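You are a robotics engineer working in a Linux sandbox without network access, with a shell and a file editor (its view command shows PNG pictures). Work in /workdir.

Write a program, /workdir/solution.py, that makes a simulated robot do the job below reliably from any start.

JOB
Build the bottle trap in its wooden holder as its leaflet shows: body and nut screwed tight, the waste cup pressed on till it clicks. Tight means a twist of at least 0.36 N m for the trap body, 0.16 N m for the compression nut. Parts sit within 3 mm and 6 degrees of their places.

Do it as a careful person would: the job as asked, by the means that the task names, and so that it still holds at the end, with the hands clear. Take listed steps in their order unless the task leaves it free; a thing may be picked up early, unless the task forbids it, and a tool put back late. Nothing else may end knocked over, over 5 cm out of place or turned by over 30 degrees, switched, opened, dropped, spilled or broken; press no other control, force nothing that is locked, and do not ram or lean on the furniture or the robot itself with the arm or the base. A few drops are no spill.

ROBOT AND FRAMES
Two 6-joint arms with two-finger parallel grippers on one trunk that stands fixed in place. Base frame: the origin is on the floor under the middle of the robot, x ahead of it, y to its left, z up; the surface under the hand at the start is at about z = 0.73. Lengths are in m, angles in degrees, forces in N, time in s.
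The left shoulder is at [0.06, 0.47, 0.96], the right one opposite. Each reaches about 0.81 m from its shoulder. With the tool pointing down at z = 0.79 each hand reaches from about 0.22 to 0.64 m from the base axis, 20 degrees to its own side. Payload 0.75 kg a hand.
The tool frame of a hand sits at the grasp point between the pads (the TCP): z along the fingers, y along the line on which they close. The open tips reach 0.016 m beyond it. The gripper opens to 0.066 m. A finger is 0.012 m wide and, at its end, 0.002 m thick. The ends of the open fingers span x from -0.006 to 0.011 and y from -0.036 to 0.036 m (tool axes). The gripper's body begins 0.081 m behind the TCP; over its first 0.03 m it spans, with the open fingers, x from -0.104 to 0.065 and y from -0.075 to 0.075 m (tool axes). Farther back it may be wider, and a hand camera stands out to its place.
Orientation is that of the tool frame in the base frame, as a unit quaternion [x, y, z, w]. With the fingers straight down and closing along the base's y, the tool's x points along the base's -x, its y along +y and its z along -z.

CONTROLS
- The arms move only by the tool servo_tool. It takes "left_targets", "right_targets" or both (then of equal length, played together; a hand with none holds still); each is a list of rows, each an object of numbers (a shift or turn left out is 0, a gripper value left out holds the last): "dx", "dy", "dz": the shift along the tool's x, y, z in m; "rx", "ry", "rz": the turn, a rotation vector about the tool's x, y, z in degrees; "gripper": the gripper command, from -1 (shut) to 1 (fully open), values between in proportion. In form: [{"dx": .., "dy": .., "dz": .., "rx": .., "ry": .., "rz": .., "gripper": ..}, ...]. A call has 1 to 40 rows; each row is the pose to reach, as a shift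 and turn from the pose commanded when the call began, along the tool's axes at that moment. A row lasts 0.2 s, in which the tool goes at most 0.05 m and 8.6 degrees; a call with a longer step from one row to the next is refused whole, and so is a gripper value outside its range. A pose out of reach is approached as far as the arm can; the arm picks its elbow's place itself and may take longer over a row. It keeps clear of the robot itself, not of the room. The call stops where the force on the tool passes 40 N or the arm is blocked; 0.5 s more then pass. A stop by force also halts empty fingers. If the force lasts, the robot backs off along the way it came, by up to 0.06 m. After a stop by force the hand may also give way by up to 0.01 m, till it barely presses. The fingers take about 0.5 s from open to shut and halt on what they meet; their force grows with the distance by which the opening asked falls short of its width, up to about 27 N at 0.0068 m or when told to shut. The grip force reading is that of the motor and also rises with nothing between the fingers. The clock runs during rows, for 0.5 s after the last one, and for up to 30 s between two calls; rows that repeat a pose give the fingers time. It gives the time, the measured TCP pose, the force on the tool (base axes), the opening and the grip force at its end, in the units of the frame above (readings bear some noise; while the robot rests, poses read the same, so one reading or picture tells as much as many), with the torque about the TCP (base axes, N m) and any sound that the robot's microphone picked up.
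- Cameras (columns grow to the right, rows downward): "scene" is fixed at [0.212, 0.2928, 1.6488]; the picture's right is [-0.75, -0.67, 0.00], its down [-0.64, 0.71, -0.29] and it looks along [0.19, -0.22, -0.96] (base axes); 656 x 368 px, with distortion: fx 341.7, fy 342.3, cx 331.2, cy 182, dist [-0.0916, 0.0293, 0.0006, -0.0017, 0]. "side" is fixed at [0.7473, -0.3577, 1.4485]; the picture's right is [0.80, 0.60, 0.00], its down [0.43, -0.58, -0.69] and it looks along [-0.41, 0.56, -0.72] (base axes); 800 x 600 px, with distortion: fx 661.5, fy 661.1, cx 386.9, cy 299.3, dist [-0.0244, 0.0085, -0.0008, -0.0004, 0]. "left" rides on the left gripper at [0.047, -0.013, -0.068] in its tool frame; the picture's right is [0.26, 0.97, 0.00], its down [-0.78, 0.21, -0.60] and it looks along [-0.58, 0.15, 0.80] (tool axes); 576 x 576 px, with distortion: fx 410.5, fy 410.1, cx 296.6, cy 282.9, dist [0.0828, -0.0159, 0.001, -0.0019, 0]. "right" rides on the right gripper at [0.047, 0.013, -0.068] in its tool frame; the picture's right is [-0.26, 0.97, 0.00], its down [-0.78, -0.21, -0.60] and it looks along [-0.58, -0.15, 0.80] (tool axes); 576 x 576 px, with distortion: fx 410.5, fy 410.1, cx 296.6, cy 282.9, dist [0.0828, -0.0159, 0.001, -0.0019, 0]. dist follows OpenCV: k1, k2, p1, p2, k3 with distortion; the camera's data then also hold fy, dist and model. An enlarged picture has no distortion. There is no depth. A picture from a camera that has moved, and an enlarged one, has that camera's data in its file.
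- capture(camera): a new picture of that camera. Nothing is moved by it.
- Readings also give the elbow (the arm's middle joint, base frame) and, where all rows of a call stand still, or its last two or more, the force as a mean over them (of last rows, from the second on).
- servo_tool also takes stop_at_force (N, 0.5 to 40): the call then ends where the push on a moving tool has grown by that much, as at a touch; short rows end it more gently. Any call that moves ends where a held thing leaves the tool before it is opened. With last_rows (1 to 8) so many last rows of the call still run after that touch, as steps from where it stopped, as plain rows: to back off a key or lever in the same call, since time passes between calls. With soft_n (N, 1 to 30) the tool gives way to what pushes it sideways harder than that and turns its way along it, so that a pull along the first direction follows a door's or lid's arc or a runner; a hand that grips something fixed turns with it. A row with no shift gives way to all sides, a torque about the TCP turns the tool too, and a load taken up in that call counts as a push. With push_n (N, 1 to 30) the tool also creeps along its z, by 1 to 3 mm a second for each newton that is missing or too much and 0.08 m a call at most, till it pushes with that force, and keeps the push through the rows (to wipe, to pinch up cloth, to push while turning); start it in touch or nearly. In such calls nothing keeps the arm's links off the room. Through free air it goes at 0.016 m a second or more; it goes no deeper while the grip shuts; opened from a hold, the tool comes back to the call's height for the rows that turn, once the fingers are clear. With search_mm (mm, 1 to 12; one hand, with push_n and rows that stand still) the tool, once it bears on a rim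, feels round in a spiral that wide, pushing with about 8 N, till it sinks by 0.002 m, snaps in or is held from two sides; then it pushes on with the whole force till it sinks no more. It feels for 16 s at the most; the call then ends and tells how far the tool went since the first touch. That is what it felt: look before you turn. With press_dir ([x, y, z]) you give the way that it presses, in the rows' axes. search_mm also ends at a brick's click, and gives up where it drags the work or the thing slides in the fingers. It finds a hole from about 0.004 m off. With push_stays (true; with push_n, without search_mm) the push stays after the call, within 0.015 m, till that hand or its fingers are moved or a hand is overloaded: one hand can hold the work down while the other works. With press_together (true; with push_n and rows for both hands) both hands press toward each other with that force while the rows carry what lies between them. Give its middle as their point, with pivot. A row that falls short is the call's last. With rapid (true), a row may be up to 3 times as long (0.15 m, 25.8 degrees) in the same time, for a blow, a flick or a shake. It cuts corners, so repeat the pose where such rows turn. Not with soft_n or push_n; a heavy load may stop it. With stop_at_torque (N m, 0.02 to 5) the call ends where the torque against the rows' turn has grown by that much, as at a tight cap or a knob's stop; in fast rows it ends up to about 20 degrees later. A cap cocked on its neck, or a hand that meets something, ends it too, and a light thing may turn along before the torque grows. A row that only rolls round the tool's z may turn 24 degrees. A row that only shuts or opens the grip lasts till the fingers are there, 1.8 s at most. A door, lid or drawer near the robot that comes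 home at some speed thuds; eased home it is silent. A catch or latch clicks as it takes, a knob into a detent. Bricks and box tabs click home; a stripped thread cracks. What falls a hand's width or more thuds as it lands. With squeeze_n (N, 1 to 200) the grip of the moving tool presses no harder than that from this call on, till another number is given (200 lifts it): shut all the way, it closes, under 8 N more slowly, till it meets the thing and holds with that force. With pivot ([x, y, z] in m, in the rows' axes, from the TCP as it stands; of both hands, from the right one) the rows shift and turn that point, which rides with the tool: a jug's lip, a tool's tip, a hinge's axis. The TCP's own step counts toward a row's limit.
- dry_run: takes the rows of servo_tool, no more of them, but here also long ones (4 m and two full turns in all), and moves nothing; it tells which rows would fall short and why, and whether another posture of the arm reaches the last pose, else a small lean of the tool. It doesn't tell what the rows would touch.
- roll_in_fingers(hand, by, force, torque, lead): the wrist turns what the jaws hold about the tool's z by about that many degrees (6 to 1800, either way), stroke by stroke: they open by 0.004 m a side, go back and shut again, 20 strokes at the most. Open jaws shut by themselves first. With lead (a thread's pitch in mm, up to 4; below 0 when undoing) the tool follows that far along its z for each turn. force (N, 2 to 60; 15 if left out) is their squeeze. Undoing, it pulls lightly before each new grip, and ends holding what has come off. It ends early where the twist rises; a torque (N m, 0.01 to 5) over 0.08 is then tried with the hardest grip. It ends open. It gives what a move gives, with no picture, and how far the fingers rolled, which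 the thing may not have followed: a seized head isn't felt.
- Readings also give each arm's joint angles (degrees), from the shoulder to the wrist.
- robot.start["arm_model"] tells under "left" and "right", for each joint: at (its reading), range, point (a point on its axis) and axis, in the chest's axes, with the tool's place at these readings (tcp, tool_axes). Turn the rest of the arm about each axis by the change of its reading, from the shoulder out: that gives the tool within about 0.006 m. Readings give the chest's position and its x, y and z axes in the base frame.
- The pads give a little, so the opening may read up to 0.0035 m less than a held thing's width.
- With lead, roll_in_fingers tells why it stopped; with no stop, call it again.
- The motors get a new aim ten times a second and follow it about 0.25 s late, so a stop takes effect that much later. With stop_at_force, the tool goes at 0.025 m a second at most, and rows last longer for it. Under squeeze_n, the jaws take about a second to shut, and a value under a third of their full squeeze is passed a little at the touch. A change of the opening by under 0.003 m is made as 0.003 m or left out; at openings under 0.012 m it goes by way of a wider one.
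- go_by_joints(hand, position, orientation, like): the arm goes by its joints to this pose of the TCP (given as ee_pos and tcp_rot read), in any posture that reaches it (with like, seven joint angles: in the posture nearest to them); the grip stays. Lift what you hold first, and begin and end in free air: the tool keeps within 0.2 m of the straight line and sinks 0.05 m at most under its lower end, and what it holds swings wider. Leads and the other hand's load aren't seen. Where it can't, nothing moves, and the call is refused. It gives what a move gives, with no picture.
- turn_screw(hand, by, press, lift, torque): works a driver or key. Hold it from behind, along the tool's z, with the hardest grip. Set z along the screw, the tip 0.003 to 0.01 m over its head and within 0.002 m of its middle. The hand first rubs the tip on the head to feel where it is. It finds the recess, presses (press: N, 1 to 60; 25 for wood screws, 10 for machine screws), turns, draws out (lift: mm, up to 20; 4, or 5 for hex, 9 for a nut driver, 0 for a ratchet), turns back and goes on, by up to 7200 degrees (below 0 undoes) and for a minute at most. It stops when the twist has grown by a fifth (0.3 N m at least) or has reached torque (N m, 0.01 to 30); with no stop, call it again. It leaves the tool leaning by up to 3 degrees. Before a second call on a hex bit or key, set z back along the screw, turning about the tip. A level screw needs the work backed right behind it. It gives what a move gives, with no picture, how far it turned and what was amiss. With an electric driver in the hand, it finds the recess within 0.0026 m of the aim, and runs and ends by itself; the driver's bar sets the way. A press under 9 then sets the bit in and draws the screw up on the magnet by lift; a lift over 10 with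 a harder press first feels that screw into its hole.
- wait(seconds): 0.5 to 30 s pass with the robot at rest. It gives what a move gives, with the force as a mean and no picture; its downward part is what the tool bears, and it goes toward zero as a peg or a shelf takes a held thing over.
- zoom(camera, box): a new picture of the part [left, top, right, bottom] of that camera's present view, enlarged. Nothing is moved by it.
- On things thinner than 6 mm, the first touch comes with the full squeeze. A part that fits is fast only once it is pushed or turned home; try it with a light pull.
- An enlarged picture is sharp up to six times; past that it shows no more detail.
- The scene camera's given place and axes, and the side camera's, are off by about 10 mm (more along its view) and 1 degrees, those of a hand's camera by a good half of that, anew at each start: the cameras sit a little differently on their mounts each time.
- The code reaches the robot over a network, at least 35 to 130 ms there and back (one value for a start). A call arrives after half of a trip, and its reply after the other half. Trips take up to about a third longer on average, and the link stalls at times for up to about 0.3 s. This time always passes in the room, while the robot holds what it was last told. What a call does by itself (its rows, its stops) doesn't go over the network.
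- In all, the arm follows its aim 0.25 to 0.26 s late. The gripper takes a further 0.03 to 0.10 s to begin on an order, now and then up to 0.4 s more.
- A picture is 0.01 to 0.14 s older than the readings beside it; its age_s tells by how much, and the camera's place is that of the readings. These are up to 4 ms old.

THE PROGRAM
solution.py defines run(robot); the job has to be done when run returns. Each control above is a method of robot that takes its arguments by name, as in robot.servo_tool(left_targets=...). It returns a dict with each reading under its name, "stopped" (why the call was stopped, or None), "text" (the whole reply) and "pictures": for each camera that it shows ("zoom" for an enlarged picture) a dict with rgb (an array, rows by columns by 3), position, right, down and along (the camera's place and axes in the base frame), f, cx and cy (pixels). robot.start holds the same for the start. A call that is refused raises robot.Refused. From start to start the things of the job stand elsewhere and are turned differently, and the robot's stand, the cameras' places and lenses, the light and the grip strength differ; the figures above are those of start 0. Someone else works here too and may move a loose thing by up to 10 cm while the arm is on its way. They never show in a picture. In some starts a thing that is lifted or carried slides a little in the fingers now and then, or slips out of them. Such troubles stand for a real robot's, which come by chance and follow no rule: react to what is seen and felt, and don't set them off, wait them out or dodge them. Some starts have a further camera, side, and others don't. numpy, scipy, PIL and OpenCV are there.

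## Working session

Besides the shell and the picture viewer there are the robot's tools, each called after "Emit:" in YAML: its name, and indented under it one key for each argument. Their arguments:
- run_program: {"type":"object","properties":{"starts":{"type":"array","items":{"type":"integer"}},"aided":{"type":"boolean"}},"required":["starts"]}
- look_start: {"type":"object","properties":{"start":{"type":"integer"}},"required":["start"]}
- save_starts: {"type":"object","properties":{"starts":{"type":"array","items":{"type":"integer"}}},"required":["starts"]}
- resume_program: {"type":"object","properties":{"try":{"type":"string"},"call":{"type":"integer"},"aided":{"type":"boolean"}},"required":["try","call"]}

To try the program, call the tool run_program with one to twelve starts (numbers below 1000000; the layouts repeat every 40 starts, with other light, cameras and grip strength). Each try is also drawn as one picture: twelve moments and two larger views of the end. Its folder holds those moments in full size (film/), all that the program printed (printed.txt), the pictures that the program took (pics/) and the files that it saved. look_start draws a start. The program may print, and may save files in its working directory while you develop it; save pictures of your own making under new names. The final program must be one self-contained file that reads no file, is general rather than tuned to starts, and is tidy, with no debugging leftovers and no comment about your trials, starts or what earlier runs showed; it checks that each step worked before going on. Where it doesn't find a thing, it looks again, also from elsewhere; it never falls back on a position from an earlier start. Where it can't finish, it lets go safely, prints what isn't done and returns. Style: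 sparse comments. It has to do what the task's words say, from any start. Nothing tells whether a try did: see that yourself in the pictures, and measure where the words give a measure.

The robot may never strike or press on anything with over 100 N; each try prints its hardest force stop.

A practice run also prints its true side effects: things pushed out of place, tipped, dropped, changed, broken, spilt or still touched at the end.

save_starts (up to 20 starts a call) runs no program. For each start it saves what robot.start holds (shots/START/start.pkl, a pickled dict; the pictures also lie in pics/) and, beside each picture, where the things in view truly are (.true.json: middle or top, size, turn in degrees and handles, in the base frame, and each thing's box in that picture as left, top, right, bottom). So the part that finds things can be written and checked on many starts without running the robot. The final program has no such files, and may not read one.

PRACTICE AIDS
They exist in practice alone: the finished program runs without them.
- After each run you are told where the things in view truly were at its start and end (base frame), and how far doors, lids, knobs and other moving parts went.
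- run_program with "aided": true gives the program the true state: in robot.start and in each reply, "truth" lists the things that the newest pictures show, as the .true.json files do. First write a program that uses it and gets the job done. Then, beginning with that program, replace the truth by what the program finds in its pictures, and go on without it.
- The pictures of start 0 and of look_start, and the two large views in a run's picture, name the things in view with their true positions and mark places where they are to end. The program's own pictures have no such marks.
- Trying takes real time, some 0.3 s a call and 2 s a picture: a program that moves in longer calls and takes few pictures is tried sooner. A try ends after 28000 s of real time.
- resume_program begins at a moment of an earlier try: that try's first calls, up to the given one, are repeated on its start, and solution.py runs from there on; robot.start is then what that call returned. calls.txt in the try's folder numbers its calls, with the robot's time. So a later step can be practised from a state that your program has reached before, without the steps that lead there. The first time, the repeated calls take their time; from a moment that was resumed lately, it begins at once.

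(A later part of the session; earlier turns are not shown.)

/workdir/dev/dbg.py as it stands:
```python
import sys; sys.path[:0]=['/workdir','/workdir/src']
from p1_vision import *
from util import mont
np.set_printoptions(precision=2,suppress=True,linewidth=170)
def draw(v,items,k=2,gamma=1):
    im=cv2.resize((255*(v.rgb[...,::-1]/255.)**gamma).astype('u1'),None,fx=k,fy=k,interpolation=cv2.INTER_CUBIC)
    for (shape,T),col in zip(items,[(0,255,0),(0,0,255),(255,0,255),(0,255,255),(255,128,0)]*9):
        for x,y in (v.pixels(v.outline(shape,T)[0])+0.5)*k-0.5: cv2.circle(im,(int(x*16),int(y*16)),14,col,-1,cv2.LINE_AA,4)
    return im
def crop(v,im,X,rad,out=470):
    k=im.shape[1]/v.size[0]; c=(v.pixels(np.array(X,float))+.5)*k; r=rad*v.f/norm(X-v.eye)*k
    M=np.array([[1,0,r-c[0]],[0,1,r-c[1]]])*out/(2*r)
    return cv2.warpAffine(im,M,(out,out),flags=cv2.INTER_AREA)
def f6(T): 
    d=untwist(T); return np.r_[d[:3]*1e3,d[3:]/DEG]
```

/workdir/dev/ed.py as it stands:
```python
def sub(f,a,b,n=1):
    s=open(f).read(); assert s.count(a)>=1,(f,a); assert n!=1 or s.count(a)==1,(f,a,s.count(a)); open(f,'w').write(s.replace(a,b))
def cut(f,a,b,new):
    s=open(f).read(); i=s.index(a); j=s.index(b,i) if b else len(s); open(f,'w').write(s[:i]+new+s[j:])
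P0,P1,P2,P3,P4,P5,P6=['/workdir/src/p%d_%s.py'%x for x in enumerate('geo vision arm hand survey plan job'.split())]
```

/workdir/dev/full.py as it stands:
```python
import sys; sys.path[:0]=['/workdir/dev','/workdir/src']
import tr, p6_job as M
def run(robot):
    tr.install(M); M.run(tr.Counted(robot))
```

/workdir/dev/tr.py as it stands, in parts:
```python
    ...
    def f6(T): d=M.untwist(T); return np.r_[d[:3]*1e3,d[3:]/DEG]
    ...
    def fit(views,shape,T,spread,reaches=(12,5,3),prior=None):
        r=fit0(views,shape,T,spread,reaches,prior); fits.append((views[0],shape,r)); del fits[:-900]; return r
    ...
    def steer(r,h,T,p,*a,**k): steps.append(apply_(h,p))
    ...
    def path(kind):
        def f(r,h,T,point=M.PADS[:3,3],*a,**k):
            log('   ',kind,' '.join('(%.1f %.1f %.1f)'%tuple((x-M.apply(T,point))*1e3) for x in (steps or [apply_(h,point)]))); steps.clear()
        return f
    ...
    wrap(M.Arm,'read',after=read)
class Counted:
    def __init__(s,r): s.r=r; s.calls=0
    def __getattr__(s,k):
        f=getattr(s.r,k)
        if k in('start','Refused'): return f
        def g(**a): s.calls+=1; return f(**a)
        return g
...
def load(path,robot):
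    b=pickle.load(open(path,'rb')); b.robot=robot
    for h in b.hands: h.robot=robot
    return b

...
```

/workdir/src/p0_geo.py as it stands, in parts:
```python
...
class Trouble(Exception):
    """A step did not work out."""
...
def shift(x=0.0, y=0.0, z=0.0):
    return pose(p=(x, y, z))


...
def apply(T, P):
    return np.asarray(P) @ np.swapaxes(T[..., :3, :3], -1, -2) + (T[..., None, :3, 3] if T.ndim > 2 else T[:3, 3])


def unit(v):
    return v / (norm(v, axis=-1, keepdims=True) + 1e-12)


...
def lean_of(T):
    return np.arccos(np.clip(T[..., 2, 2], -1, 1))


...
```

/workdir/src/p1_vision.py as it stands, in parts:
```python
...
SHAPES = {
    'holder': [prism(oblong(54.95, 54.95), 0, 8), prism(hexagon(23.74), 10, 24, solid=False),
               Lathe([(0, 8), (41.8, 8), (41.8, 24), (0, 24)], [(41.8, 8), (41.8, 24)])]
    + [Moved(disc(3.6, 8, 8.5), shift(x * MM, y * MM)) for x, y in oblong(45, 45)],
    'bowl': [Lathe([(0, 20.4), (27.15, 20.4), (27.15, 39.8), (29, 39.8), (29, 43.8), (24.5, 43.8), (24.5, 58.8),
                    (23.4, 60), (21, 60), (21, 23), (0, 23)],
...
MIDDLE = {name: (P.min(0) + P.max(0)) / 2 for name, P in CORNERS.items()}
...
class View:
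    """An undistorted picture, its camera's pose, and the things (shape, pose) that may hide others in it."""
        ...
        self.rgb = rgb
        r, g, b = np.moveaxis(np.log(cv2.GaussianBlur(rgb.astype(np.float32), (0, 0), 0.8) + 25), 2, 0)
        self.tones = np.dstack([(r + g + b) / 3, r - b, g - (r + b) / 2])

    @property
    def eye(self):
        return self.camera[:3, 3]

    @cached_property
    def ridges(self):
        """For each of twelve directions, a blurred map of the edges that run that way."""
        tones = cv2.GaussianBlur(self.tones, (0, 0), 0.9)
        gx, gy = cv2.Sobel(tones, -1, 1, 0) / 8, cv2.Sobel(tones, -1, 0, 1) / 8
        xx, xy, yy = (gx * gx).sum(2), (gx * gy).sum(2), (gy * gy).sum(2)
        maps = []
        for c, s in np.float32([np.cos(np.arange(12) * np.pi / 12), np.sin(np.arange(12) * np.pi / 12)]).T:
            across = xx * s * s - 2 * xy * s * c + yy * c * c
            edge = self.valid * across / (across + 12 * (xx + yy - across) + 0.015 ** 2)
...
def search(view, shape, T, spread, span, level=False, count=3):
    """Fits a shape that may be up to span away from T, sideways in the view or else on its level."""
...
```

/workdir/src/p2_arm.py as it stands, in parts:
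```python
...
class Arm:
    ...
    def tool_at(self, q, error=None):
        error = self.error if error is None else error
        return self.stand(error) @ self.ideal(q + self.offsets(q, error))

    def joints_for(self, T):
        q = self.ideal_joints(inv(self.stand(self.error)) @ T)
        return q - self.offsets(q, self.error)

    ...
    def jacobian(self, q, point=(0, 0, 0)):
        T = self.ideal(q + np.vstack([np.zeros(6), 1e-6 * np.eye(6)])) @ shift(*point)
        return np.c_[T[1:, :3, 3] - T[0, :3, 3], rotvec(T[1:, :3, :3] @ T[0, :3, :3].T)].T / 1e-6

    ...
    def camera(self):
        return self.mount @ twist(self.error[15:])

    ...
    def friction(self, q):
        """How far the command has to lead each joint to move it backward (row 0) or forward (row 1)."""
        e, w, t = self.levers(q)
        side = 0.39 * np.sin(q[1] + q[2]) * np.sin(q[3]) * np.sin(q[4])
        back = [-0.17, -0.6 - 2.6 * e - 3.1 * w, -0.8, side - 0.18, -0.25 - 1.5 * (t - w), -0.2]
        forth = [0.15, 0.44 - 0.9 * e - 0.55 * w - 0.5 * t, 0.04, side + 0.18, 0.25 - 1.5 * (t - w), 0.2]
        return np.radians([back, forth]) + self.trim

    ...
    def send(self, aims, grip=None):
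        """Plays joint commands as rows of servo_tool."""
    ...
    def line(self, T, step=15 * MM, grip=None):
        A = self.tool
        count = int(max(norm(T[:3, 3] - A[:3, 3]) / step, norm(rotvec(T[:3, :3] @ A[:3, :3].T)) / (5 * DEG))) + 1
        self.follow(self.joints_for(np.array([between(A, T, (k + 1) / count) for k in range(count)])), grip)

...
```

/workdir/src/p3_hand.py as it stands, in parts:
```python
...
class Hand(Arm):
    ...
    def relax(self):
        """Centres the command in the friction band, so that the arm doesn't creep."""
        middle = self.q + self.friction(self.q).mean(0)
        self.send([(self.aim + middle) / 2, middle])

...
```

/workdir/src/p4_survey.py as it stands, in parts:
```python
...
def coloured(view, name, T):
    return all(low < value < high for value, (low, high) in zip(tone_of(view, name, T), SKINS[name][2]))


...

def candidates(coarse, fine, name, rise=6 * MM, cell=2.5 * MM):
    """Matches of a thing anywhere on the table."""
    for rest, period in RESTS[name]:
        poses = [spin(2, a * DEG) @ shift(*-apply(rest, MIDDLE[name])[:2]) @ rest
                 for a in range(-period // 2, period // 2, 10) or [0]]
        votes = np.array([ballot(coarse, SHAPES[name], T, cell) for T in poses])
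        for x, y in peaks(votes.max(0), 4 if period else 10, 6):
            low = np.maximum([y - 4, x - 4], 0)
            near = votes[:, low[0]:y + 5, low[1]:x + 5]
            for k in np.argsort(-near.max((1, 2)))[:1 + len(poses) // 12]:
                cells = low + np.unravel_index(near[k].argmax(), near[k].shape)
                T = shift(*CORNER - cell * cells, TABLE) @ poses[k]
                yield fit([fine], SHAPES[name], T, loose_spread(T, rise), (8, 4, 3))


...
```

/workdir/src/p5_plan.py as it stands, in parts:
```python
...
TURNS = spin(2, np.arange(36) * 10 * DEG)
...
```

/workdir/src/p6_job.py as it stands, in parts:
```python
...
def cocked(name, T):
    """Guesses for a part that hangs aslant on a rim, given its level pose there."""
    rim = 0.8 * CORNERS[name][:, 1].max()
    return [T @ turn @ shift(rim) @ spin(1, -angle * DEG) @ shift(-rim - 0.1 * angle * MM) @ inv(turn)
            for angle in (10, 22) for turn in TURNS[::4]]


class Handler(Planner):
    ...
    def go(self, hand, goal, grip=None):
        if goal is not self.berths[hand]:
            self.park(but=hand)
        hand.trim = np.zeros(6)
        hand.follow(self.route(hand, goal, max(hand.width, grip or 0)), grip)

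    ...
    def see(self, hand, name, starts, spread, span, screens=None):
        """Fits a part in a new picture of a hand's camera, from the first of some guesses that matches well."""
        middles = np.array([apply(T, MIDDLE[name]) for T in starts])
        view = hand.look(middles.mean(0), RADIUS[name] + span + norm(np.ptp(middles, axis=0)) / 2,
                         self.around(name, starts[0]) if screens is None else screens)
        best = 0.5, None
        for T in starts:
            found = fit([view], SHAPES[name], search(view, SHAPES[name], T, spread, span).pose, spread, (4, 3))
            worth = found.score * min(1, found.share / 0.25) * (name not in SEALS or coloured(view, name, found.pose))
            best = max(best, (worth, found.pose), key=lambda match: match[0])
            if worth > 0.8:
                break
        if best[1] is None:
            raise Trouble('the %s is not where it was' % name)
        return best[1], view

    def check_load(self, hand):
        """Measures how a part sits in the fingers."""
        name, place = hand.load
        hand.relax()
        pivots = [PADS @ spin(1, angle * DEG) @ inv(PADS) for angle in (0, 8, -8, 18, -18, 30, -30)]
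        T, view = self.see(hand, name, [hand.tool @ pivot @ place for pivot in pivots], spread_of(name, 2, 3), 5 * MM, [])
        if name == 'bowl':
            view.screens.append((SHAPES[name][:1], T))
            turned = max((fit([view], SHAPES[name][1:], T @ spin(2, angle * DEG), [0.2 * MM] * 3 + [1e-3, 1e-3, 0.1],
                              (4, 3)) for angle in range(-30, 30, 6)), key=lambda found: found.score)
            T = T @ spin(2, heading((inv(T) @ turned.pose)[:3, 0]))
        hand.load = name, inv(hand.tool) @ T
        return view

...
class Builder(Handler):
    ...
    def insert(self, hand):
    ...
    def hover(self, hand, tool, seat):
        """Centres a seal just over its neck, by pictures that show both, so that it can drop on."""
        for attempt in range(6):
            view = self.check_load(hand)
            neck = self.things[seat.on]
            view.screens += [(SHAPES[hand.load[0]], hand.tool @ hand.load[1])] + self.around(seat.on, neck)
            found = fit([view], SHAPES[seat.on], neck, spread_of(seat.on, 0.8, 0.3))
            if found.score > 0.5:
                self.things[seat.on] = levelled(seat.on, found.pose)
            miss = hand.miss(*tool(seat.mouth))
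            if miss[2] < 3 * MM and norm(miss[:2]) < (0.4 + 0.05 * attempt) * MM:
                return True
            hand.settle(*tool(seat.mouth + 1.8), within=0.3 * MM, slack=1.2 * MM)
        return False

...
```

Emit:
resume_program:
  try: "052_start12"
  call: 501

```text
start 12: the program ran to its end; ended at 952 s after 102 calls; force stops 0; side effects: none; picture: runs/054_start12/film.png
truly, at the start (base frame, m): trap bowl middle [0.578, 0.06, 0.76], turned 135.0 degrees; bowl seal middle [0.258, 0.005, 0.746], turned -85.0 degrees; inlet tube middle [0.387, 0.014, 0.79], turned 54.0 degrees; tube seal middle [0.265, -0.075, 0.747], turned -85.0 degrees; basket strainer middle [0.311, 0.22, 0.744], turned 167.0 degrees; trap body middle [0.593, 0.217, 0.756], turned -99.0 degrees; compression nut middle [0.607, -0.125, 0.742], turned 150.0 degrees; waste cup middle [0.454, 0.191, 0.749], turned -55.0 degrees; seal rest middle [0.261, -0.03, 0.737], turned 5.0 degrees; tube stand middle [0.525, -0.085, 0.747], turned -90.0 degrees; soap tank middle [0.31, 0.36, 0.753], turned -90.0 degrees; drip dish middle [0.395, 0.36, 0.738], turned -90.0 degrees; bristle head middle [0.49, 0.36, 0.749], turned -90.0 degrees
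truly, at the end (base frame, m): trap bowl middle [0.435, 0.041, 0.768], turned 90.0 degrees; bowl seal middle [0.435, 0.04, 0.784], turned 1.0 degrees; inlet tube middle [0.434, 0.041, 0.853], turned -10.0 degrees; tube seal middle [0.435, 0.043, 0.903], turned -33.0 degrees; basket strainer middle [0.311, 0.22, 0.744], turned 167.0 degrees; trap body middle [0.425, 0.047, 0.826], turned 148.0 degrees; compression nut middle [0.607, -0.125, 0.742], turned 150.0 degrees; waste cup middle [0.454, 0.191, 0.749], turned -55.0 degrees; tube stand middle [0.525, -0.085, 0.747], turned -90.0 degrees; seal rest middle [0.261, -0.03, 0.737], turned 5.0 degrees; plate divider middle [0.375, -0.53, 0.778], turned -90.0 degrees; plate divider middle [0.415, -0.53, 0.778], turned -90.0 degrees; trap leaflet middle [0.774, 0.04, 0.863], turned -90.0 degrees; drip dish middle [0.395, 0.36, 0.738], turned -90.0 degrees; bristle head middle [0.49, 0.36, 0.749], turned -90.0 degrees; plate divider middle [0.455, -0.53, 0.778], turned -90.0 degrees
[0.4 0.  0.9]
0 1 F0.650/0.414 0.680/0.444 0.710/0.449 0.740/0.511 0.770/0.524 0.800/0.545 0.830/0.556 W0.830/0.581 R0.571/0.583 W0.571/0.584
0 -1 F-0.670/-0.583 -0.700/-0.648 -0.730/-0.660 -0.760/-0.683 -0.790/-0.700 -0.820/-0.706 -0.850/-0.711 W-0.850/-0.735 R-0.745/-0.741 W-0.745/-0.772
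1 1 F0.154/0.010 0.184/0.026 0.214/0.038 0.244/0.050 0.274/0.079 0.304/0.129 0.334/0.132 W0.334/0.163 R-1.431/0.154 W-1.431/0.089
1 -1 F-3.334/-0.667 -3.364/-0.682 -3.394/-0.698 -3.424/-0.736 -3.454/-0.756 -3.484/-0.777 -3.514/-0.876 W-3.514/-0.972 R-2.555/-1.000 W-2.555/-1.014
2 1 F0.540/0.818 0.570/0.818 0.600/0.829 0.630/0.845 0.660/0.911 0.690/0.922 0.720/1.131 W0.720/1.320 R0.940/1.320 W0.940/1.323
2 -1 F-1.300/-0.651 -1.330/-0.637 -1.360/-0.654 -1.390/-0.656 -1.420/-0.717 -1.450/-0.720 -1.480/-0.739 W-1.480/-0.834 R-1.214/-0.812 W-1.214/-0.804
3 1 F0.717/0.682 0.747/0.695 0.777/0.694 0.807/0.694 0.837/0.692 0.867/0.692 0.897/0.692 W0.897/0.713 R0.752/0.692 W0.752/0.688
3 -1 F-0.645/-0.170 -0.675/-0.158 -0.705/-0.723 -0.735/-0.722 -0.765/-0.694 -0.795/-0.694 -0.825/-0.694 W-0.825/-0.694 R-0.660/-0.694 W-0.660/-0.694
4 1 F0.685/0.519 0.715/0.509 0.745/0.510 0.775/0.515 0.805/0.571 0.835/0.571 0.865/0.580 W0.865/0.555 R0.490/0.547 W0.490/0.560
4 -1 F-0.817/-0.427 -0.847/-0.430 -0.877/-1.079 -0.907/-1.084 -0.937/-1.141 -0.967/-1.167 -0.997/-1.171 W-0.997/-1.193 R-1.262/-1.249 W-1.262/-1.291
```

```bash
cd /workdir && cat > solution.py <<'E'
import sys; sys.path[:0]=['/workdir/dev','/workdir/src']
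import tr, p6_job as M, numpy as np, pickle
from p6_job import *
def run(robot):
    job=tr.load('/workdir/runs/052_start12/trouble501.pkl',robot); h=job.hands[0]
    rng=np.random.default_rng(0); P=TIPS+[0,.018,0]
    def A(T):
        miss=h.miss(T,P); off=abs(miss[2])>1.5*MM
        h.steer(shift(z=np.clip(miss[2],-.6*MM,.6*MM))@T,P,(1,1,.5*off)); h.relax()
    def B(T,gain=1,learn=.3):
        miss=h.miss(T,P); out=unit((T[:3,3]-h.shoulder)*[1,1,0]); J=h.jacobian(h.q,P)[:3,:3]
        miss[2]-=np.clip(miss[2],-.6*MM,.6*MM)
        dq=-np.linalg.solve(J,miss)*gain
        if abs(miss@out)<.35*MM and abs(miss[2])<.9*MM: dq[1:]=0
        if abs(np.cross(out,miss)[2])<.2*MM: dq[0]=0
        goal=h.q+np.r_[dq,0,0,0]
        h.send([h.aim]) if 0 else None
        band=h.friction(goal); lead=np.where(goal>h.q,band[1],np.where(goal<h.q,band[0],band.mean(0)))
        h.send([(h.aim+h.q+lead)/2,h.q+lead,goal+lead,goal+lead]); h.relax()
        h.trim[:3]+=learn*(goal-h.q)[:3]*(dq!=0)
    for q in ([50,40,60,5,70,0],[45,52,42,-10,85,90]):
      q=np.radians(q); T=h.tool_at(q); T=shift(z=.95-T[2,3])@T
      for name,f in (('A',A),('B',B),('C',lambda T:B(T,.7,0))):
        res=[]
        for k in range(5):
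            job.go(h,h.joints_for(shift(z=.01)@T)); h.line(T,4*MM); h.relax(); r=[]
            for n in range(7):
                m=h.miss(T,P)*1e3; r.append('%.1f/%.0f'%(norm(m[:2]),m[2]))
                if norm(m[:2])<.5 and abs(m[2])<1.5: break
                f(T)
            res.append(' '.join(r))
        print(name,' | '.join(res))
E
```

```text
(no output)
```

Emit:
resume_program:
  try: "052_start12"
  call: 501

```text
start 12: the program ran to its end; ended at 1369 s after 434 calls; force stops 0; side effects: none; picture: runs/055_start12/film.png
truly, at the start (base frame, m): trap bowl middle [0.578, 0.06, 0.76], turned 135.0 degrees; bowl seal middle [0.258, 0.005, 0.746], turned -85.0 degrees; inlet tube middle [0.387, 0.014, 0.79], turned 54.0 degrees; tube seal middle [0.265, -0.075, 0.747], turned -85.0 degrees; basket strainer middle [0.311, 0.22, 0.744], turned 167.0 degrees; trap body middle [0.593, 0.217, 0.756], turned -99.0 degrees; compression nut middle [0.607, -0.125, 0.742], turned 150.0 degrees; waste cup middle [0.454, 0.191, 0.749], turned -55.0 degrees; seal rest middle [0.261, -0.03, 0.737], turned 5.0 degrees; tube stand middle [0.525, -0.085, 0.747], turned -90.0 degrees; soap tank middle [0.31, 0.36, 0.753], turned -90.0 degrees; drip dish middle [0.395, 0.36, 0.738], turned -90.0 degrees; bristle head middle [0.49, 0.36, 0.749], turned -90.0 degrees
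truly, at the end (base frame, m): trap bowl middle [0.435, 0.04, 0.768], turned 88.0 degrees; bowl seal middle [0.435, 0.039, 0.784], turned -1.0 degrees; inlet tube middle [0.436, 0.04, 0.853], turned -14.0 degrees; tube seal middle [0.437, 0.042, 0.903], turned -36.0 degrees; basket strainer middle [0.311, 0.22, 0.744], turned 167.0 degrees; trap body middle [0.426, 0.046, 0.826], turned 146.0 degrees; compression nut middle [0.607, -0.125, 0.742], turned 150.0 degrees; waste cup middle [0.454, 0.191, 0.749], turned -55.0 degrees; tube stand middle [0.525, -0.085, 0.747], turned -90.0 degrees; trap leaflet middle [0.774, 0.04, 0.863], turned -90.0 degrees; seal rest middle [0.261, -0.03, 0.737], turned 5.0 degrees; bristle head middle [0.49, 0.36, 0.749], turned -90.0 degrees; plate divider middle [0.375, -0.53, 0.778], turned -90.0 degrees; tank cap middle [0.565, 0.36, 0.739], turned -90.0 degrees; drip dish middle [0.395, 0.36, 0.738], turned -90.0 degrees; plate divider middle [0.415, -0.53, 0.778], turned -90.0 degrees
A 0.6/-3 1.4/-3 1.0/-4 0.5/-6 1.4/-3 0.3/-1 | 1.1/-1 0.5/-1 1.7/-2 1.0/-1 0.9/-2 1.1/-0 1.7/-2 | 1.4/-3 0.4/-1 | 1.7/-4 1.5/-2 1.3/-2 0.4/-1 | 1.8/-3 1.6/-5 0.9/-3 1.1/-2 0.7/-1 0.8/-1 0.8/-0
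B 1.0/-2 0.3/-3 1.1/1 0.4/-2 0.7/-1 0.6/-1 0.8/-1 | 1.1/-2 0.6/-0 0.4/-1 | 1.5/-3 0.9/0 1.3/-1 1.3/-3 3.2/2 1.9/-0 2.1/0 | 2.6/-2 0.6/-3 1.5/-3 2.0/2 1.7/1 1.8/-1 2.3/-0 | 0.6/-2 0.4/-0
C 1.2/-3 0.8/-1 0.9/-4 0.6/-2 0.7/-0 0.5/-0 0.3/-1 | 2.1/-4 0.4/-2 0.7/-1 0.7/-4 0.7/0 1.6/-2 0.4/-3 | 1.9/-4 0.7/-1 0.6/-2 0.3/-0 | 0.9/-2 0.4/-2 0.8/1 0.7/-3 0.5/-0 1.5/-3 0.1/-2 | 0.9/-2 0.3/-0
A 1.0/-4 0.7/-4 1.4/-2 0.3/-2 0.4/-3 0.6/-4 1.0/-3 | 1.3/-5 1.6/-7 0.8/-6 0.4/-10 0.9/-6 1.4/-3 0.3/-6 | 1.6/-4 1.6/-10 2.0/-14 1.7/-13 1.2/-16 0.7/-7 0.3/-3 | 1.7/-5 1.5/-6 2.1/-9 3.0/-14 2.4/-6 3.7/-11 2.7/-10 | 1.3/-2 2.5/-6 1.7/-2 2.2/-5 2.8/-13 2.1/-11 2.0/-10
B 1.2/-4 0.1/-2 0.8/-2 3.1/-4 4.1/-0 5.0/1 4.6/0 | 1.6/-2 1.0/-9 1.0/-2 3.4/0 4.4/5 5.5/1 6.3/1 | 2.1/-9 0.9/-2 3.5/-1 2.8/-4 3.1/0 4.2/2 4.4/1 | 0.2/-2 1.7/-3 4.8/-1 2.0/-2 4.0/-0 6.1/5 2.0/-0 | 1.1/-3 0.6/-0 1.5/3 0.4/-3 3.5/-2 5.6/-1 3.7/-0
C 0.9/-1 0.5/-7 0.6/-4 2.3/-8 1.2/-5 0.4/-2 2.1/-5 | 1.7/-11 1.1/-3 1.0/-6 1.0/-4 1.3/-6 1.4/-2 1.1/-8 | 1.7/-4 0.7/-1 1.4/-10 1.3/-5 0.9/-4 0.8/-1 1.3/-2 | 2.0/-2 2.6/-11 1.1/-4 1.1/-2 0.9/-1 1.4/-4 1.3/-5 | 0.5/-2 0.7/-4 0.7/-2 0.3/-1
```

```bash
cd /workdir && python - <<'E'
import sys; sys.path.insert(0,'dev')
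from ed import *
sub('dev/tr.py',"class Counted:","""    send0=M.Arm.send
    def send(h,aims,grip=None):
        q0,a0=h.q.copy(),h.aim.copy(); f=sys._getframe(1); names=[]
        while f and len(names)<4:
            if f.f_code.co_name!='g': names.append(f.f_code.co_name)
            f=f.f_back
        send0(h,aims,grip)
        pickle.dump(dict(side=h.side,q0=q0,a0=a0,aims=np.array(aims),q=h.q.copy(),trim=np.array(h.trim),load=h.load and h.load[0],w=h.width,by=names,F=h.reply[h.side+'_wrist_force'],Tq=h.reply[h.side+'_torque']),open('moves.pkl','ab'))
    M.Arm.send=send
class Counted:""")
sub(P1,'''    @cached_property
    def ridges(self):''','''    def shrunk(self, f):
        """The same view with a focal length of f pixels at the most."""
        size = np.round(self.size * min(1, f / self.f)).astype(int)
        scale, (right, down, along) = size[0] / self.size[0], self.camera[:3, :3].T
        rgb, valid = (cv2.resize(image, tuple(size.tolist()), interpolation=cv2.INTER_AREA) for image in (self.rgb, self.valid))
        cx, cy = (self.centre + 0.5) * scale - 0.5
        view = View(dict(rgb=rgb, valid=valid, position=self.eye, right=right, down=down, along=along, f=self.f * scale,
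                         cx=cx, cy=cy), screens=self.screens)
        view.backdrop = self.backdrop
        return view

    @cached_property
    def ridges(self):''')
cut(P6,"        best = 0.5, None\n","    def check_load",'''        T, worth = identify(view, name, starts, spread, span)
        if worth < 0.5:
            raise Trouble('the %s is not where it was' % name)
        return T, view

''')
sub(P4,"def candidates(",'''def identify(view, name, starts, spread, span):
    """The best match of a part near some guesses in a close view, and its worth."""
    def worth(found, view):
        return found.score * min(1, found.share / 0.25) * (name not in SEALS or coloured(view, name, found.pose))

    shape, rough = SHAPES[name], view.shrunk(norm(apply(starts[0], MIDDLE[name]) - view.eye) / (0.4 * MM))
    matches = sorted((search(rough, shape, T, spread, span, count=2) for T in starts), key=lambda found: -worth(found, rough))
    matches = [fit([rough], shape, found.pose, spread, (6, 3)) for found in matches[:4]]
    found = max((fit([view], shape, found.pose, spread, (6, 4, 3)) for found in matches), key=lambda found: worth(found, view))
    return found.pose, worth(found, view)


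def candidates(''')
sub(P6,"for angle in (10, 22) for turn in TURNS[::4]]","for angle in (12, 27) for turn in TURNS[::4]]")
sub(P6,"shift(-rim - 0.1 * angle * MM)","shift(-rim - 1.5 * MM)")
E
cat > dev/sees.py <<'E'
import sys,pickle,time; sys.path[:0]=['/workdir/dev','/workdir/src']
from p6_job import *
from dbg import *
def records(run,file='sees.pkl'):
    with open(f'/workdir/runs/{run}/{file}','rb') as f:
        while True:
            try: yield pickle.load(f)
            except EOFError: return
def view_of(r):
    C=r['camera']; v=View(dict(rgb=cv2.imdecode(r['jpg'],1),position=C[:3,3],right=C[:3,0],down=C[:3,1],along=C[:3,2],f=r['f'],cx=r['centre'][0],cy=r['centre'][1]),screens=[(SHAPES[s] if isinstance(s,str) else s,P) for s,P in r['screens']])
    v.backdrop=r['backdrop']; return v
E
cat > t21.py <<'E'
import sys; sys.path.insert(0,'dev')
from sees import *
for r in records('053_start12'):
    if r['caller']=='check_load' and 12<r['n']<56: continue
    v=view_of(r); st=r['starts']
    if len(st)>20: st=st[:-18]+cocked(r['name'],st[-19])
    t=time.time(); T,w=identify(v,r['name'],st,*r['args'])
    print(r['n'],r['caller'],r['name'],len(st),'%.2f'%w,T[:3,3]*1e3,'%.1f'%(lean_of(T)/DEG),'' if r['T'] is None else f6(inv(r['T'])@T),'%.1fs'%(time.time()-t))
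E
python t21.py
```

```text
1 inspect tube seal 30 0.87 [455.45  21.42 900.23] 29.4  1.6s
2 inspect tube seal 30 0.64 [456.09  22.44 900.97] 28.5  1.6s
3 inspect tube seal 30 0.60 [456.53  17.14 896.06] 27.9  1.4s
4 inspect tube seal 30 0.84 [455.77  21.47 900.94] 29.3  1.4s
5 inspect tube seal 30 0.36 [455.28  22.22 898.66] 28.4  1.4s
6 inspect tube seal 30 0.89 [455.69  21.23 900.78] 29.7 [-2.21  1.13  2.79 -2.28  0.8  -0.4 ] 1.4s
7 inspect tube 1 0.63 [454.89  19.53 801.32] 0.9 [ 1.28 -0.55 -0.07 -0.37 -0.86  0.  ] 0.1s
8 spot tube seal 1 0.91 [455.6   21.31 900.78] 29.4 [ 0.01  0.02 -0.03  0.01 -0.02  0.  ] 0.1s
9 spot tube seal 1 0.91 [455.67  21.48 900.72] 29.5 [ 0.    0.   -0.01 -0.04 -0.02 -0.  ] 0.1s
10 check_load tube seal 7 0.88 [468.8   38.61 938.89] 28.6 [ 0.01 -0.02  0.03  0.   -0.04  0.01] 0.2s
11 check_load tube seal 7 0.86 [454.49  21.52 930.68] 0.0 [ 0.02  0.01 -0.01  0.11 -0.09  0.1 ] 0.2s
12 check_load tube seal 7 0.90 [454.67  21.55 911.68] 0.1 [ 0.01  0.01 -0.02 -0.   -0.06  0.07] 0.2s
55 inspect tube seal 30 0.81 [454.98  21.36 869.02] 0.1 [-0.    0.   -0.07 -0.09  0.02 -0.  ] 1.2s
56 inspect tube 1 0.71 [454.32  21.99 801.1 ] 0.3 [ 0.03  0.    0.04  0.01 -0.03 -0.  ] 0.1s
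57 spot nut 3 0.67 [ 626.22 -144.53  731.95] 0.4 [ 0.02 -0.01 -0.02  0.   -0.02 -0.  ] 0.2s
58 spot nut 3 0.61 [ 626.5  -144.52  731.7 ] 0.6 [-0.01 -0.02  0.01 -0.19 -0.01 -0.  ] 0.2s
59 check_load nut 7 0.60 [ 626.3  -141.82  777.2 ] 0.6 [ 0.02 -0.   -0.01  0.   -0.01 -0.  ] 0.3s
60 check_load nut 7 0.63 [454.25  21.23 908.07] 0.8 [-0.01  0.01  0.01  0.21  0.03  0.  ] 0.3s
61 inspect nut 28 0.69 [453.73  21.99 860.93] 0.7 [ 0.03  0.01 -0.03  0.06 -0.02 -0.  ] 1.5s
62 inspect tube 1 0.73 [455.32  22.04 801.29] 0.8 [ 0.02 -0.1   0.02 -0.04 -0.01 -0.  ] 0.1s
63 spot nut 1 0.69 [454.31  21.64 860.19] 0.5 [-0.27 -0.06 -0.13 -0.26  2.48 -0.  ] 0.1s
64 spot nut 1 0.70 [454.23  21.56 860.02] 0.5 [ 0.    0.02 -0.03  0.06 -0.   -0.  ] 0.1s
65 inspect nut 28 0.68 [453.85  21.22 855.26] 2.2 [-0.03 -0.01  0.09 -0.06 -0.   -0.  ] 1.8s
66 inspect tube 1 0.69 [454.64  21.7  799.59] 0.4 [-0.05 -0.18 -0.08 -0.07  0.04 -0.  ] 0.1s
67 spot nut 1 0.67 [454.34  20.93 855.01] 0.7 [-0.16 -0.13  0.2  -0.13  0.41  0.  ] 0.1s
68 spot nut 1 0.68 [454.4   20.93 854.8 ] 0.6 [-0.01  0.01 -0.03 -0.01  0.01 -0.  ] 0.1s
69 inspect nut 28 0.69 [454.48  20.73 855.14] 2.4 [-0.08  0.47 -0.    3.08  0.62 -0.01] 1.7s
70 inspect tube 1 0.64 [455.15  20.88 801.22] 0.2 [ 0.05  0.05  0.03  0.02 -0.02  0.  ] 0.1s
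```

```bash
cd /workdir && python - <<'E'
import sys; sys.path.insert(0,'dev')
from ed import *
sub(P6,"(0.4 + 0.05 * attempt) * MM","(0.55 + 0.07 * attempt) * MM")
sub(P6,"within=0.3 * MM, slack=1.2 * MM)","within=0.45 * MM, slack=1.5 * MM, tries=4)")
E
cp dev/full.py solution.py
```

```text
(no output)
```

Emit:
run_program:
  starts: [3,6,8,7]

```text
start 3: the program ran to its end; ended at 1344 s after 886 calls; force stops 0; side effects: none; picture: runs/056_start3/film.png
truly, at the start (base frame, m): trap bowl middle [0.582, 0.186, 0.76], turned 3.0 degrees; bowl seal middle [0.312, -0.036, 0.746], turned -84.0 degrees; inlet tube middle [0.368, -0.077, 0.753], turned 93.0 degrees; tube seal middle [0.321, -0.116, 0.747], turned -84.0 degrees; basket strainer middle [0.397, 0.053, 0.744], turned -53.0 degrees; trap body middle [0.656, -0.016, 0.756], turned 50.0 degrees; compression nut middle [0.672, -0.255, 0.742], turned -95.0 degrees; waste cup middle [0.669, -0.127, 0.749], turned -128.0 degrees; soap tank middle [0.36, 0.26, 0.753], turned -90.0 degrees; seal rest middle [0.316, -0.071, 0.737], turned 6.0 degrees; drip dish middle [0.445, 0.26, 0.738], turned -90.0 degrees; bristle head middle [0.54, 0.26, 0.749], turned -90.0 degrees; tank cap middle [0.615, 0.26, 0.739], turned -90.0 degrees; tube stand middle [0.575, -0.185, 0.747], turned -90.0 degrees
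truly, at the end (base frame, m): trap bowl middle [0.485, -0.06, 0.768], turned 27.0 degrees; bowl seal middle [0.486, -0.06, 0.784], turned 124.0 degrees; inlet tube middle [0.484, -0.06, 0.853], turned -170.0 degrees; tube seal middle [0.485, -0.06, 0.872], turned -151.0 degrees; basket strainer middle [0.483, -0.06, 0.929], turned -64.0 degrees; trap body middle [0.475, -0.065, 0.826], turned -153.0 degrees; compression nut middle [0.485, -0.06, 0.867], turned 113.0 degrees; waste cup middle [0.484, -0.06, 0.911], turned -100.0 degrees; plate divider middle [0.425, -0.63, 0.778], turned -90.0 degrees; plate divider middle [0.465, -0.63, 0.778], turned -90.0 degrees; green tea towel middle [0.451, 0.609, 0.754], its own corners [[0.445, 0.627, 0.733], [0.539, 0.499, 0.745], [0.37, 0.534, 0.733], [0.411, 0.742, 0.733]], 23% lying open; plate divider middle [0.505, -0.63, 0.778], turned -90.0 degrees; divider block middle [0.505, -0.63, 0.741], turned -90.0 degrees; plate divider middle [0.545, -0.63, 0.778], turned -90.0 degrees
The trap is built.

start 6: the program ran to its end; ended at 1220 s after 787 calls; force stops 0; side effects: none; picture: runs/056_start6/film.png
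truly, at the start (base frame, m): trap bowl middle [0.385, -0.234, 0.76], turned -101.0 degrees; bowl seal middle [0.322, -0.076, 0.746], turned -87.0 degrees; inlet tube middle [0.623, -0.09, 0.748], turned -30.0 degrees; tube seal middle [0.326, -0.155, 0.747], turned -87.0 degrees; basket strainer middle [0.415, 0.108, 0.744], turned -118.0 degrees; trap body middle [0.559, 0.021, 0.756], turned 146.0 degrees; compression nut middle [0.341, 0.015, 0.742], turned -104.0 degrees; waste cup middle [0.497, -0.323, 0.749], turned -106.0 degrees; soap tank middle [0.31, 0.21, 0.753], turned -90.0 degrees; drip dish middle [0.395, 0.21, 0.738], turned -90.0 degrees; seal rest middle [0.323, -0.11, 0.737], turned 3.0 degrees; bristle head middle [0.49, 0.21, 0.749], turned -90.0 degrees; tank cap middle [0.565, 0.21, 0.739], turned -90.0 degrees; tube stand middle [0.574, -0.182, 0.747], turned -93.0 degrees
truly, at the end (base frame, m): trap bowl middle [0.435, -0.11, 0.768], turned -93.0 degrees; bowl seal middle [0.435, -0.111, 0.784], turned -161.0 degrees; inlet tube middle [0.435, -0.109, 0.853], turned 57.0 degrees; tube seal middle [0.435, -0.109, 0.872], turned -92.0 degrees; basket strainer middle [0.434, -0.108, 0.929], turned -116.0 degrees; trap body middle [0.435, -0.121, 0.826], turned -88.0 degrees; compression nut middle [0.435, -0.11, 0.867], turned 165.0 degrees; waste cup middle [0.435, -0.109, 0.911], turned -104.0 degrees; plate divider middle [0.375, -0.68, 0.778], turned -90.0 degrees; plate divider middle [0.415, -0.68, 0.778], turned -90.0 degrees; plate divider middle [0.455, -0.68, 0.778], turned -90.0 degrees; green tea towel middle [0.401, 0.559, 0.754], its own corners [[0.395, 0.577, 0.733], [0.488, 0.449, 0.745], [0.32, 0.485, 0.733],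 [0.36, 0.693, 0.733]], 23% lying open; plate divider middle [0.495, -0.68, 0.778], turned -90.0 degrees; divider block middle [0.455, -0.68, 0.741], turned -90.0 degrees; plate divider middle [0.535, -0.68, 0.778], turned -90.0 degrees
The trap is built.

start 8: the program ran to its end; ended at 1288 s after 853 calls; force stops 0; side effects: none; picture: runs/056_start8/film.png
truly, at the start (base frame, m): trap bowl middle [0.37, 0.236, 0.76], turned 66.0 degrees; bowl seal middle [0.307, 0.11, 0.746], turned -90.0 degrees; inlet tube middle [0.512, -0.104, 0.782], turned 55.0 degrees; tube seal middle [0.307, 0.03, 0.747], turned -90.0 degrees; basket strainer middle [0.278, 0.212, 0.744], turned 33.0 degrees; trap body middle [0.565, 0.225, 0.756], turned 73.0 degrees; compression nut middle [0.396, -0.093, 0.742], turned -66.0 degrees; waste cup middle [0.573, 0.105, 0.749], turned 164.0 degrees; seal rest middle [0.307, 0.075, 0.737], turned 0.0 degrees; bristle head middle [0.49, 0.41, 0.749], turned -90.0 degrees; tube stand middle [0.525, -0.035, 0.747], turned -90.0 degrees; drip dish middle [0.395, 0.41, 0.738], turned -90.0 degrees; soap tank middle [0.31, 0.41, 0.753], turned -90.0 degrees; tank cap middle [0.565, 0.41, 0.739], turned -90.0 degrees; trap leaflet middle [0.765, 0.111, 0.863], turned -88.0 degrees
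truly, at the end (base frame, m): trap bowl middle [0.435, 0.09, 0.768], turned 26.0 degrees; bowl seal middle [0.436, 0.09, 0.784], turned -15.0 degrees; inlet tube middle [0.435, 0.09, 0.853], turned 12.0 degrees; tube seal middle [0.435, 0.09, 0.872], turned -16.0 degrees; basket strainer middle [0.436, 0.092, 0.929], turned 162.0 degrees; trap body middle [0.439, 0.079, 0.826], turned -72.0 degrees; compression nut middle [0.435, 0.09, 0.867], turned -179.0 degrees; waste cup middle [0.435, 0.09, 0.911], turned 153.0 degrees; plate divider middle [0.375, -0.48, 0.778], turned -90.0 degrees; green tea towel middle [0.401, 0.759, 0.754], its own corners [[0.395, 0.777, 0.733], [0.488, 0.649, 0.745], [0.32, 0.685, 0.733], [0.36, 0.893, 0.733]], 23% lying open; plate divider middle [0.415, -0.48, 0.778], turned -90.0 degrees; soap tank middle [0.31, 0.41, 0.753], turned -90.0 degrees; plate divider middle [0.455, -0.48, 0.778], turned -90.0 degrees; plate divider middle [0.495, -0.48, 0.778], turned -90.0 degrees; divider block middle [0.455, -0.48, 0.741], turned -90.0 degrees; drip dish middle [0.395, 0.41, 0.738], turned -90.0 degrees
Trouble: the nut does not run down its thread
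The trap is built.

start 7: the program ran to its end; ended at 1603 s after 1103 calls; force stops 0; side effects: none; picture: runs/056_start7/film.png
truly, at the start (base frame, m): trap bowl middle [0.298, 0.042, 0.76], turned 98.0 degrees; bowl seal middle [0.319, -0.075, 0.746], turned -90.0 degrees; inlet tube middle [0.489, -0.339, 0.782], turned 46.0 degrees; tube seal middle [0.32, -0.155, 0.747], turned -90.0 degrees; basket strainer middle [0.391, 0.076, 0.744], turned -159.0 degrees; trap body middle [0.528, 0.05, 0.756], turned 3.0 degrees; compression nut middle [0.548, -0.074, 0.742], turned -68.0 degrees; waste cup middle [0.375, -0.275, 0.749], turned -36.0 degrees; soap tank middle [0.31, 0.21, 0.753], turned -90.0 degrees; drip dish middle [0.395, 0.21, 0.738], turned -90.0 degrees; seal rest middle [0.32, -0.11, 0.737], turned 0.0 degrees; bristle head middle [0.49, 0.21, 0.749], turned -90.0 degrees; tube stand middle [0.525, -0.235, 0.747], turned -90.0 degrees; tank cap middle [0.565, 0.21, 0.739], turned -90.0 degrees; trap leaflet middle [0.724, -0.103, 0.863], turned -94.0 degrees
truly, at the end (base frame, m): trap bowl middle [0.435, -0.11, 0.768], turned 147.0 degrees; bowl seal middle [0.435, -0.109, 0.784], turned -116.0 degrees; inlet tube middle [0.434, -0.11, 0.853], turned 130.0 degrees; tube seal middle [0.435, -0.11, 0.872], turned -162.0 degrees; basket strainer middle [0.434, -0.111, 0.929], turned -171.0 degrees; trap body middle [0.424, -0.111, 0.826], turned -176.0 degrees; compression nut middle [0.435, -0.11, 0.867], turned -84.0 degrees; waste cup middle [0.434, -0.11, 0.911], turned 1.0 degrees; plate divider middle [0.375, -0.68, 0.778], turned -90.0 degrees; plate divider middle [0.415, -0.68, 0.778], turned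 -90.0 degrees; plate divider middle [0.455, -0.68, 0.778], turned -90.0 degrees; green tea towel middle [0.401, 0.559, 0.754], its own corners [[0.395, 0.577, 0.733], [0.488, 0.449, 0.745], [0.32, 0.485, 0.733], [0.36, 0.693, 0.733]], 23% lying open; plate divider middle [0.495, -0.68, 0.778], turned -90.0 degrees; divider block middle [0.455, -0.68, 0.741], turned -90.0 degrees; plate divider middle [0.535, -0.68, 0.778], turned -90.0 degrees
Trouble: the bowl seal has missed its seat
Trouble: the fingers missed the bowl seal
Trouble: the right arm was stopped: stopped in row 4 (right hand): the held thing left the tool; the commanded pose is now the measured one
Trouble: the tube seal has missed its seat
Trouble: the tube seal has missed its seat
Trouble: the nut does not run down its thread
The trap is built.
```

```bash
cd /workdir && awk '/checkpoint bowl call/{p=1} /checkpoint bowl seal call/{p=0} p' runs/056_start7/log.txt | grep -v "^survey missing set()\|^   load\|^let go" | cut -c1-175 | sed 's/ tone.*//' | head -70; grep -h -B9 "does not run down" runs/056_start[78]/log.txt | cut -c1-200 | sed 's/ tone.*//'
```

```text
checkpoint bowl call 167
take bowl seal right w 4 lean 0 [-59.7  38.7  92.2  -0.3  49.   29.8] t=300 c=180
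  see spot bowl seal d [ 0.3  0.1  0.4  0.1  0.1 -0. ] at [312.1 -79.4 744.4] lean 0.0 0.82 621 sh 1.00 #9
  see spot bowl seal d [-0.   0.1  0.3  0.   0.1 -0. ] at [312.  -79.2 744.7] lean 0.1 0.84 512 sh 0.76 #10
    settle (0.4 -0.9 0.4)
    lower (0.2 -0.5 1.3) (1.2 1.6 -0.4)
    settle (0.5 1.3 1.6) (-1.2 -1.3 0.2) (0.8 -1.2 0.4)
    grip 0.0 -> 3.9 30N
  see check_load bowl seal d [-0.3  0.1  0.6  0.4  0.3 -0. ] at [311.  -79.4 791.5] lean 0.5 0.84 340 sh 0.51 #11
insert bowl seal t=328 c=198
  see check_load bowl seal d [-0.1 -0.   0.  -0.1  0.3  0.3] at [ 427.1 -115.   824. ] lean 0.4 0.82 341 sh 0.52 #12
    settle (-0.2 0.0 2.4)
  see check_load bowl seal d [ 0.   0.  -0.1 -0.   0.  -0. ] at [ 426.4 -114.8  806.9] lean 0.2 0.86 341 sh 0.52 #13
   neck d [-0.2 -0.4 -0.1 -0.2  0.2  0. ] top [ 427.4 -114.6  798.6] 0.80 273 #14
    settle (-0.2 -1.3 1.0) (0.6 1.8 0.6) (1.1 1.4 1.7) (0.5 1.0 1.6)
  see check_load bowl seal d [-0.  -0.  -0.   0.   0.1  0.1] at [ 427.5 -113.6  801.6] lean 0.2 0.86 341 sh 0.52 #15
   neck d [-0.2 -0.2 -0.2 -0.2  0.2 -0. ] top [ 427.5 -114.5  798.4] 0.83 273 #16
    settle (-0.7 -0.0 1.4) (0.3 -1.1 1.6) (-1.3 -1.6 -1.8) (-0.5 0.7 -1.2)
  see check_load bowl seal d [-0.   0.   0.   0.  -0.   0.1] at [ 426.8 -113.6  799.2] lean 0.2 0.87 341 sh 0.52 #17
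   neck d [-0.8 -0.1 -0.2 -0.1  0.3 -0. ] top [ 427.3 -114.9  798.2] 0.82 309 #18
    settle (-0.0 1.0 -0.3) (-1.3 -1.3 0.7) (-0.3 -1.6 0.2) (0.5 1.4 -0.6)
  see check_load bowl seal d [ 0. -0. -0. -0. -0. -0.] at [ 427.7 -113.2  799.5] lean 0.1 0.88 341 sh 0.52 #19
   neck d [-0.  -0.2  0.2 -0.1  0.3  0. ] top [ 427.5 -114.7  798.4] 0.82 276 #20
    settle (-0.3 1.2 0.3) (-0.2 -0.3 0.8)
  see check_load bowl seal d [-0.  -0.   0.1  0.   0.1  0.1] at [ 426.5 -116.   801.3] lean 0.5 0.87 341 sh 0.51 #21
   neck d [-0.2 -0.2  0.  -0.2  0.2 -0. ] top [ 427.6 -114.7  798.4] 0.83 367 #22
    settle (-0.2 -0.4 1.2) (-0.4 -0.2 1.0) (0.7 0.8 1.1) (-1.1 0.1 0.7)
  see check_load bowl seal d [-0.   0.   0.  -0.  -0.   0.1] at [ 426.5 -114.4  800.9] lean 0.2 0.86 341 sh 0.52 #23
   neck d [-0.3  0.1 -0.1 -0.1  0.3  0. ] top [ 427.4 -114.6  798.3] 0.81 328 #24
    settle (0.5 -0.4 0.0) (-0.2 0.3 -0.0)
  see check_load bowl seal d [-0.  -0.   0.   0.   0.1  0.1] at [ 428.9 -114.   815.4] lean 0.2 0.84 340 sh 0.51 #25
    settle (0.9 0.4 2.5) (0.7 0.4 2.0) (0.5 0.1 1.5)
  see check_load bowl seal d [ 0.1  0.  -0.1 -0.1 -0.1 -0. ] at [ 426.5 -115.5  805. ] lean 0.4 0.87 341 sh 0.51 #26
   neck d [ 0.1 -0.1  0.  -0.1  0.1  0. ] top [ 427.4 -114.4  798.4] 0.82 301 #27
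    settle (-0.5 -1.1 1.5) (-0.7 0.2 0.1) (-0.6 -0.9 -0.2) (-0.3 -0.3 -0.8)
  see check_load bowl seal d [-0.1 -0.   0.1  0.1  0.1 -0. ] at [ 426.7 -115.   799.5] lean 0.2 0.87 340 sh 0.51 #28
   neck d [-0.4 -0.5  0.1 -0.1  0.2 -0. ] top [ 427.6 -114.8  798.4] 0.85 346 #29
    settle (0.1 0.0 -0.8)
  see check_load bowl seal d [ 0.   0.  -0.1 -0.  -0.1 -0. ] at [ 427.7 -114.5  799.4] lean 0.1 0.87 340 sh 0.51 #30
   neck d [-0.3 -0.1 -0.1 -0.1  0.2  0. ] top [ 427.5 -114.8  798.3] 0.81 322 #31
    grip 17.9 -> 17.7 0N
  see inspect bowl seal d [ -0.6  -0.6  -9.9 -11.7   6.6  -0.7] at [ 426.9 -114.8  789.5] lean 13.4 0.75 420 sh 0.63 #32
  see inspect bowl d [ 0.1  1.2 -0.2  0.3 -0.1  0. ] at [ 426.6 -114.1  738.1] lean 0.3 0.80 756 sh 0.87 #33
  inspect bowl seal [51.3  0.5 13.4] t=392 c=259
   !! fit_part: the bowl seal has missed its seat
checkpoint trouble259 call 259
    grip 66.0 -> 66.0 0N
  see inspect bowl seal d [ 0.4  0.   0.1  0.1 -0.2 -0.7] at [ 427.2 -114.9  789.6] lean 13.3 0.77 409 sh 0.62 #34
  see inspect bowl d [ 0.2 -0.9  0.2 -0.  -0.  -0. ] at [ 427.6 -114.6  738.4] lean 0.1 0.79 813 sh 0.90 #35
  inspect bowl seal [51.2  0.1 13.3] t=400 c=266
take bowl seal right w 4 lean 13 [-44.   48.2  63.1  -1.4  81.8  84.2] t=400 c=266
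  see spot bowl seal d [ 0.1 -0.5 -0.2  1.9  0.9 -0. ] at [ 427.1 -115.4  789.5] lean 12.1 0.67 514 sh 0.74 #36
  see spot bowl seal d [ 0.   0.7  0.  -1.9 -0.9 -0. ] at [ 427.4 -114.8  789.4] lean 13.3 0.79 375 sh 0.57 #37
    settle (-1.5 -0.0 0.6) (-0.2 0.1 0.7)
    lower (-0.5 -0.1 -1.9)
    settle (-0.5 -0.1 -1.1)
    grip 0.0 -> 7.5 30N
   !! take: the fingers missed the bowl seal
checkpoint trouble279 call 279
    grip 21.5 -> 21.6 0N
  see inspect bowl seal d [ 0.1 -0.7  0.   1.3  0.6 -0.6] at [ 427.2 -115.5  789.5] lean 12.4 0.80 540 sh 0.77 #38
  see inspect bowl d [-0.6 -0.1  1.1  0.1  0.2  0. ] at [ 427.4 -115.2  739.5] lean 0.2 0.79 799 sh 0.90 #39
  inspect bowl seal [50.   0.1 12.4] t=430 c=286
take bowl seal right w 4 lean 12 [-43.6  47.3  64.8  -2.3  80.1  84.2] t=430 c=286
  see spot bowl seal d [ 0.3  0.1 -0.9  2.3  0.8 -0. ] at [ 427.4 -115.6  788.5] lean 11.1 0.70 476 sh 0.69 #40
  see spot bowl seal d [-0.1  0.3  0.4 -2.3 -0.9 -0. ] at [ 427.5 -115.2  788.9] lean 12.3 0.80 326 sh 0.49 #41
    settle (-0.4 -1.0 0.1)
    lower (-0.2 -0.2 -0.4)
    settle (-0.2 -0.2 0.4)
    grip 0.0 -> 3.3 30N
    wind 270.0 torques 0.06 0.07 0.07 0.04 0.08 0.07 0.05 0.05 0.09 0.08 0.10 0.10 0.07 0.04 0.07 0.07 0.01 0.05 w 51.0 F [ 5.6  3.2 -5.5]
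    grip 65.4 -> 65.1 0N
    settle (0.9 0.2 2.7) (0.8 0.2 2.8) (-0.6 -0.5 2.2)
    grip 0.0 -> 51.3 30N
    wind 90.0 torques 0.12 0.09 0.05 0.03 0.16 0.29 w 51.3 F [-14.5 -13.7   0.7]
    grip 65.3 -> 65.4 0N
  see inspect nut d [0.1 0.5 0.5 1.7 0.1 0. ] at [ 427.5 -114.2  855.5] lean 1.8 0.76 282 sh 0.63 #122
  see inspect tube d [-0.7  1.8 -3.7  0.3  0.6 -0. ] at [ 426.8 -116.7  797.4] lean 0.7 0.77 188 sh 0.42 #123
  inspect nut [58.1  0.8  0. ] t=1361 c=920
   !! fit_part: the nut does not run down its thread
--
    wind 270.0 torques 0.07 0.12 0.01 0.06 0.04 0.09 0.10 0.05 0.08 0.09 0.11 0.09 0.11 0.09 0.07 0.08 0.08 -0.00 w 52.8 F [ 15.6 -17.9   0.7]
    grip 65.4 -> 65.6 0N
    settle (0.2 0.3 1.7)
    grip 0.0 -> 52.6 27N
    wind 90.0 torques 0.08 0.05 0.12 0.13 0.18 0.35 w 52.6 F [-7.6  8.   0.9]
    grip 66.0 -> 65.6 0N
  see inspect nut d [-2.5  3.2 -0.2  7.9  5.7 -0.1] at [448.3  70.1 855.4] lean 9.7 0.66 255 sh 0.57 #63
  see inspect tube d [-1.3 -0.6 -0.2 -0.4  0.2 -0. ] at [443.3  68.9 801.4] lean 0.5 0.72 196 sh 0.45 #64
  inspect nut [54.   2.2  9.7] t=1060 c=677
   !! fit_part: the nut does not run down its thread
```

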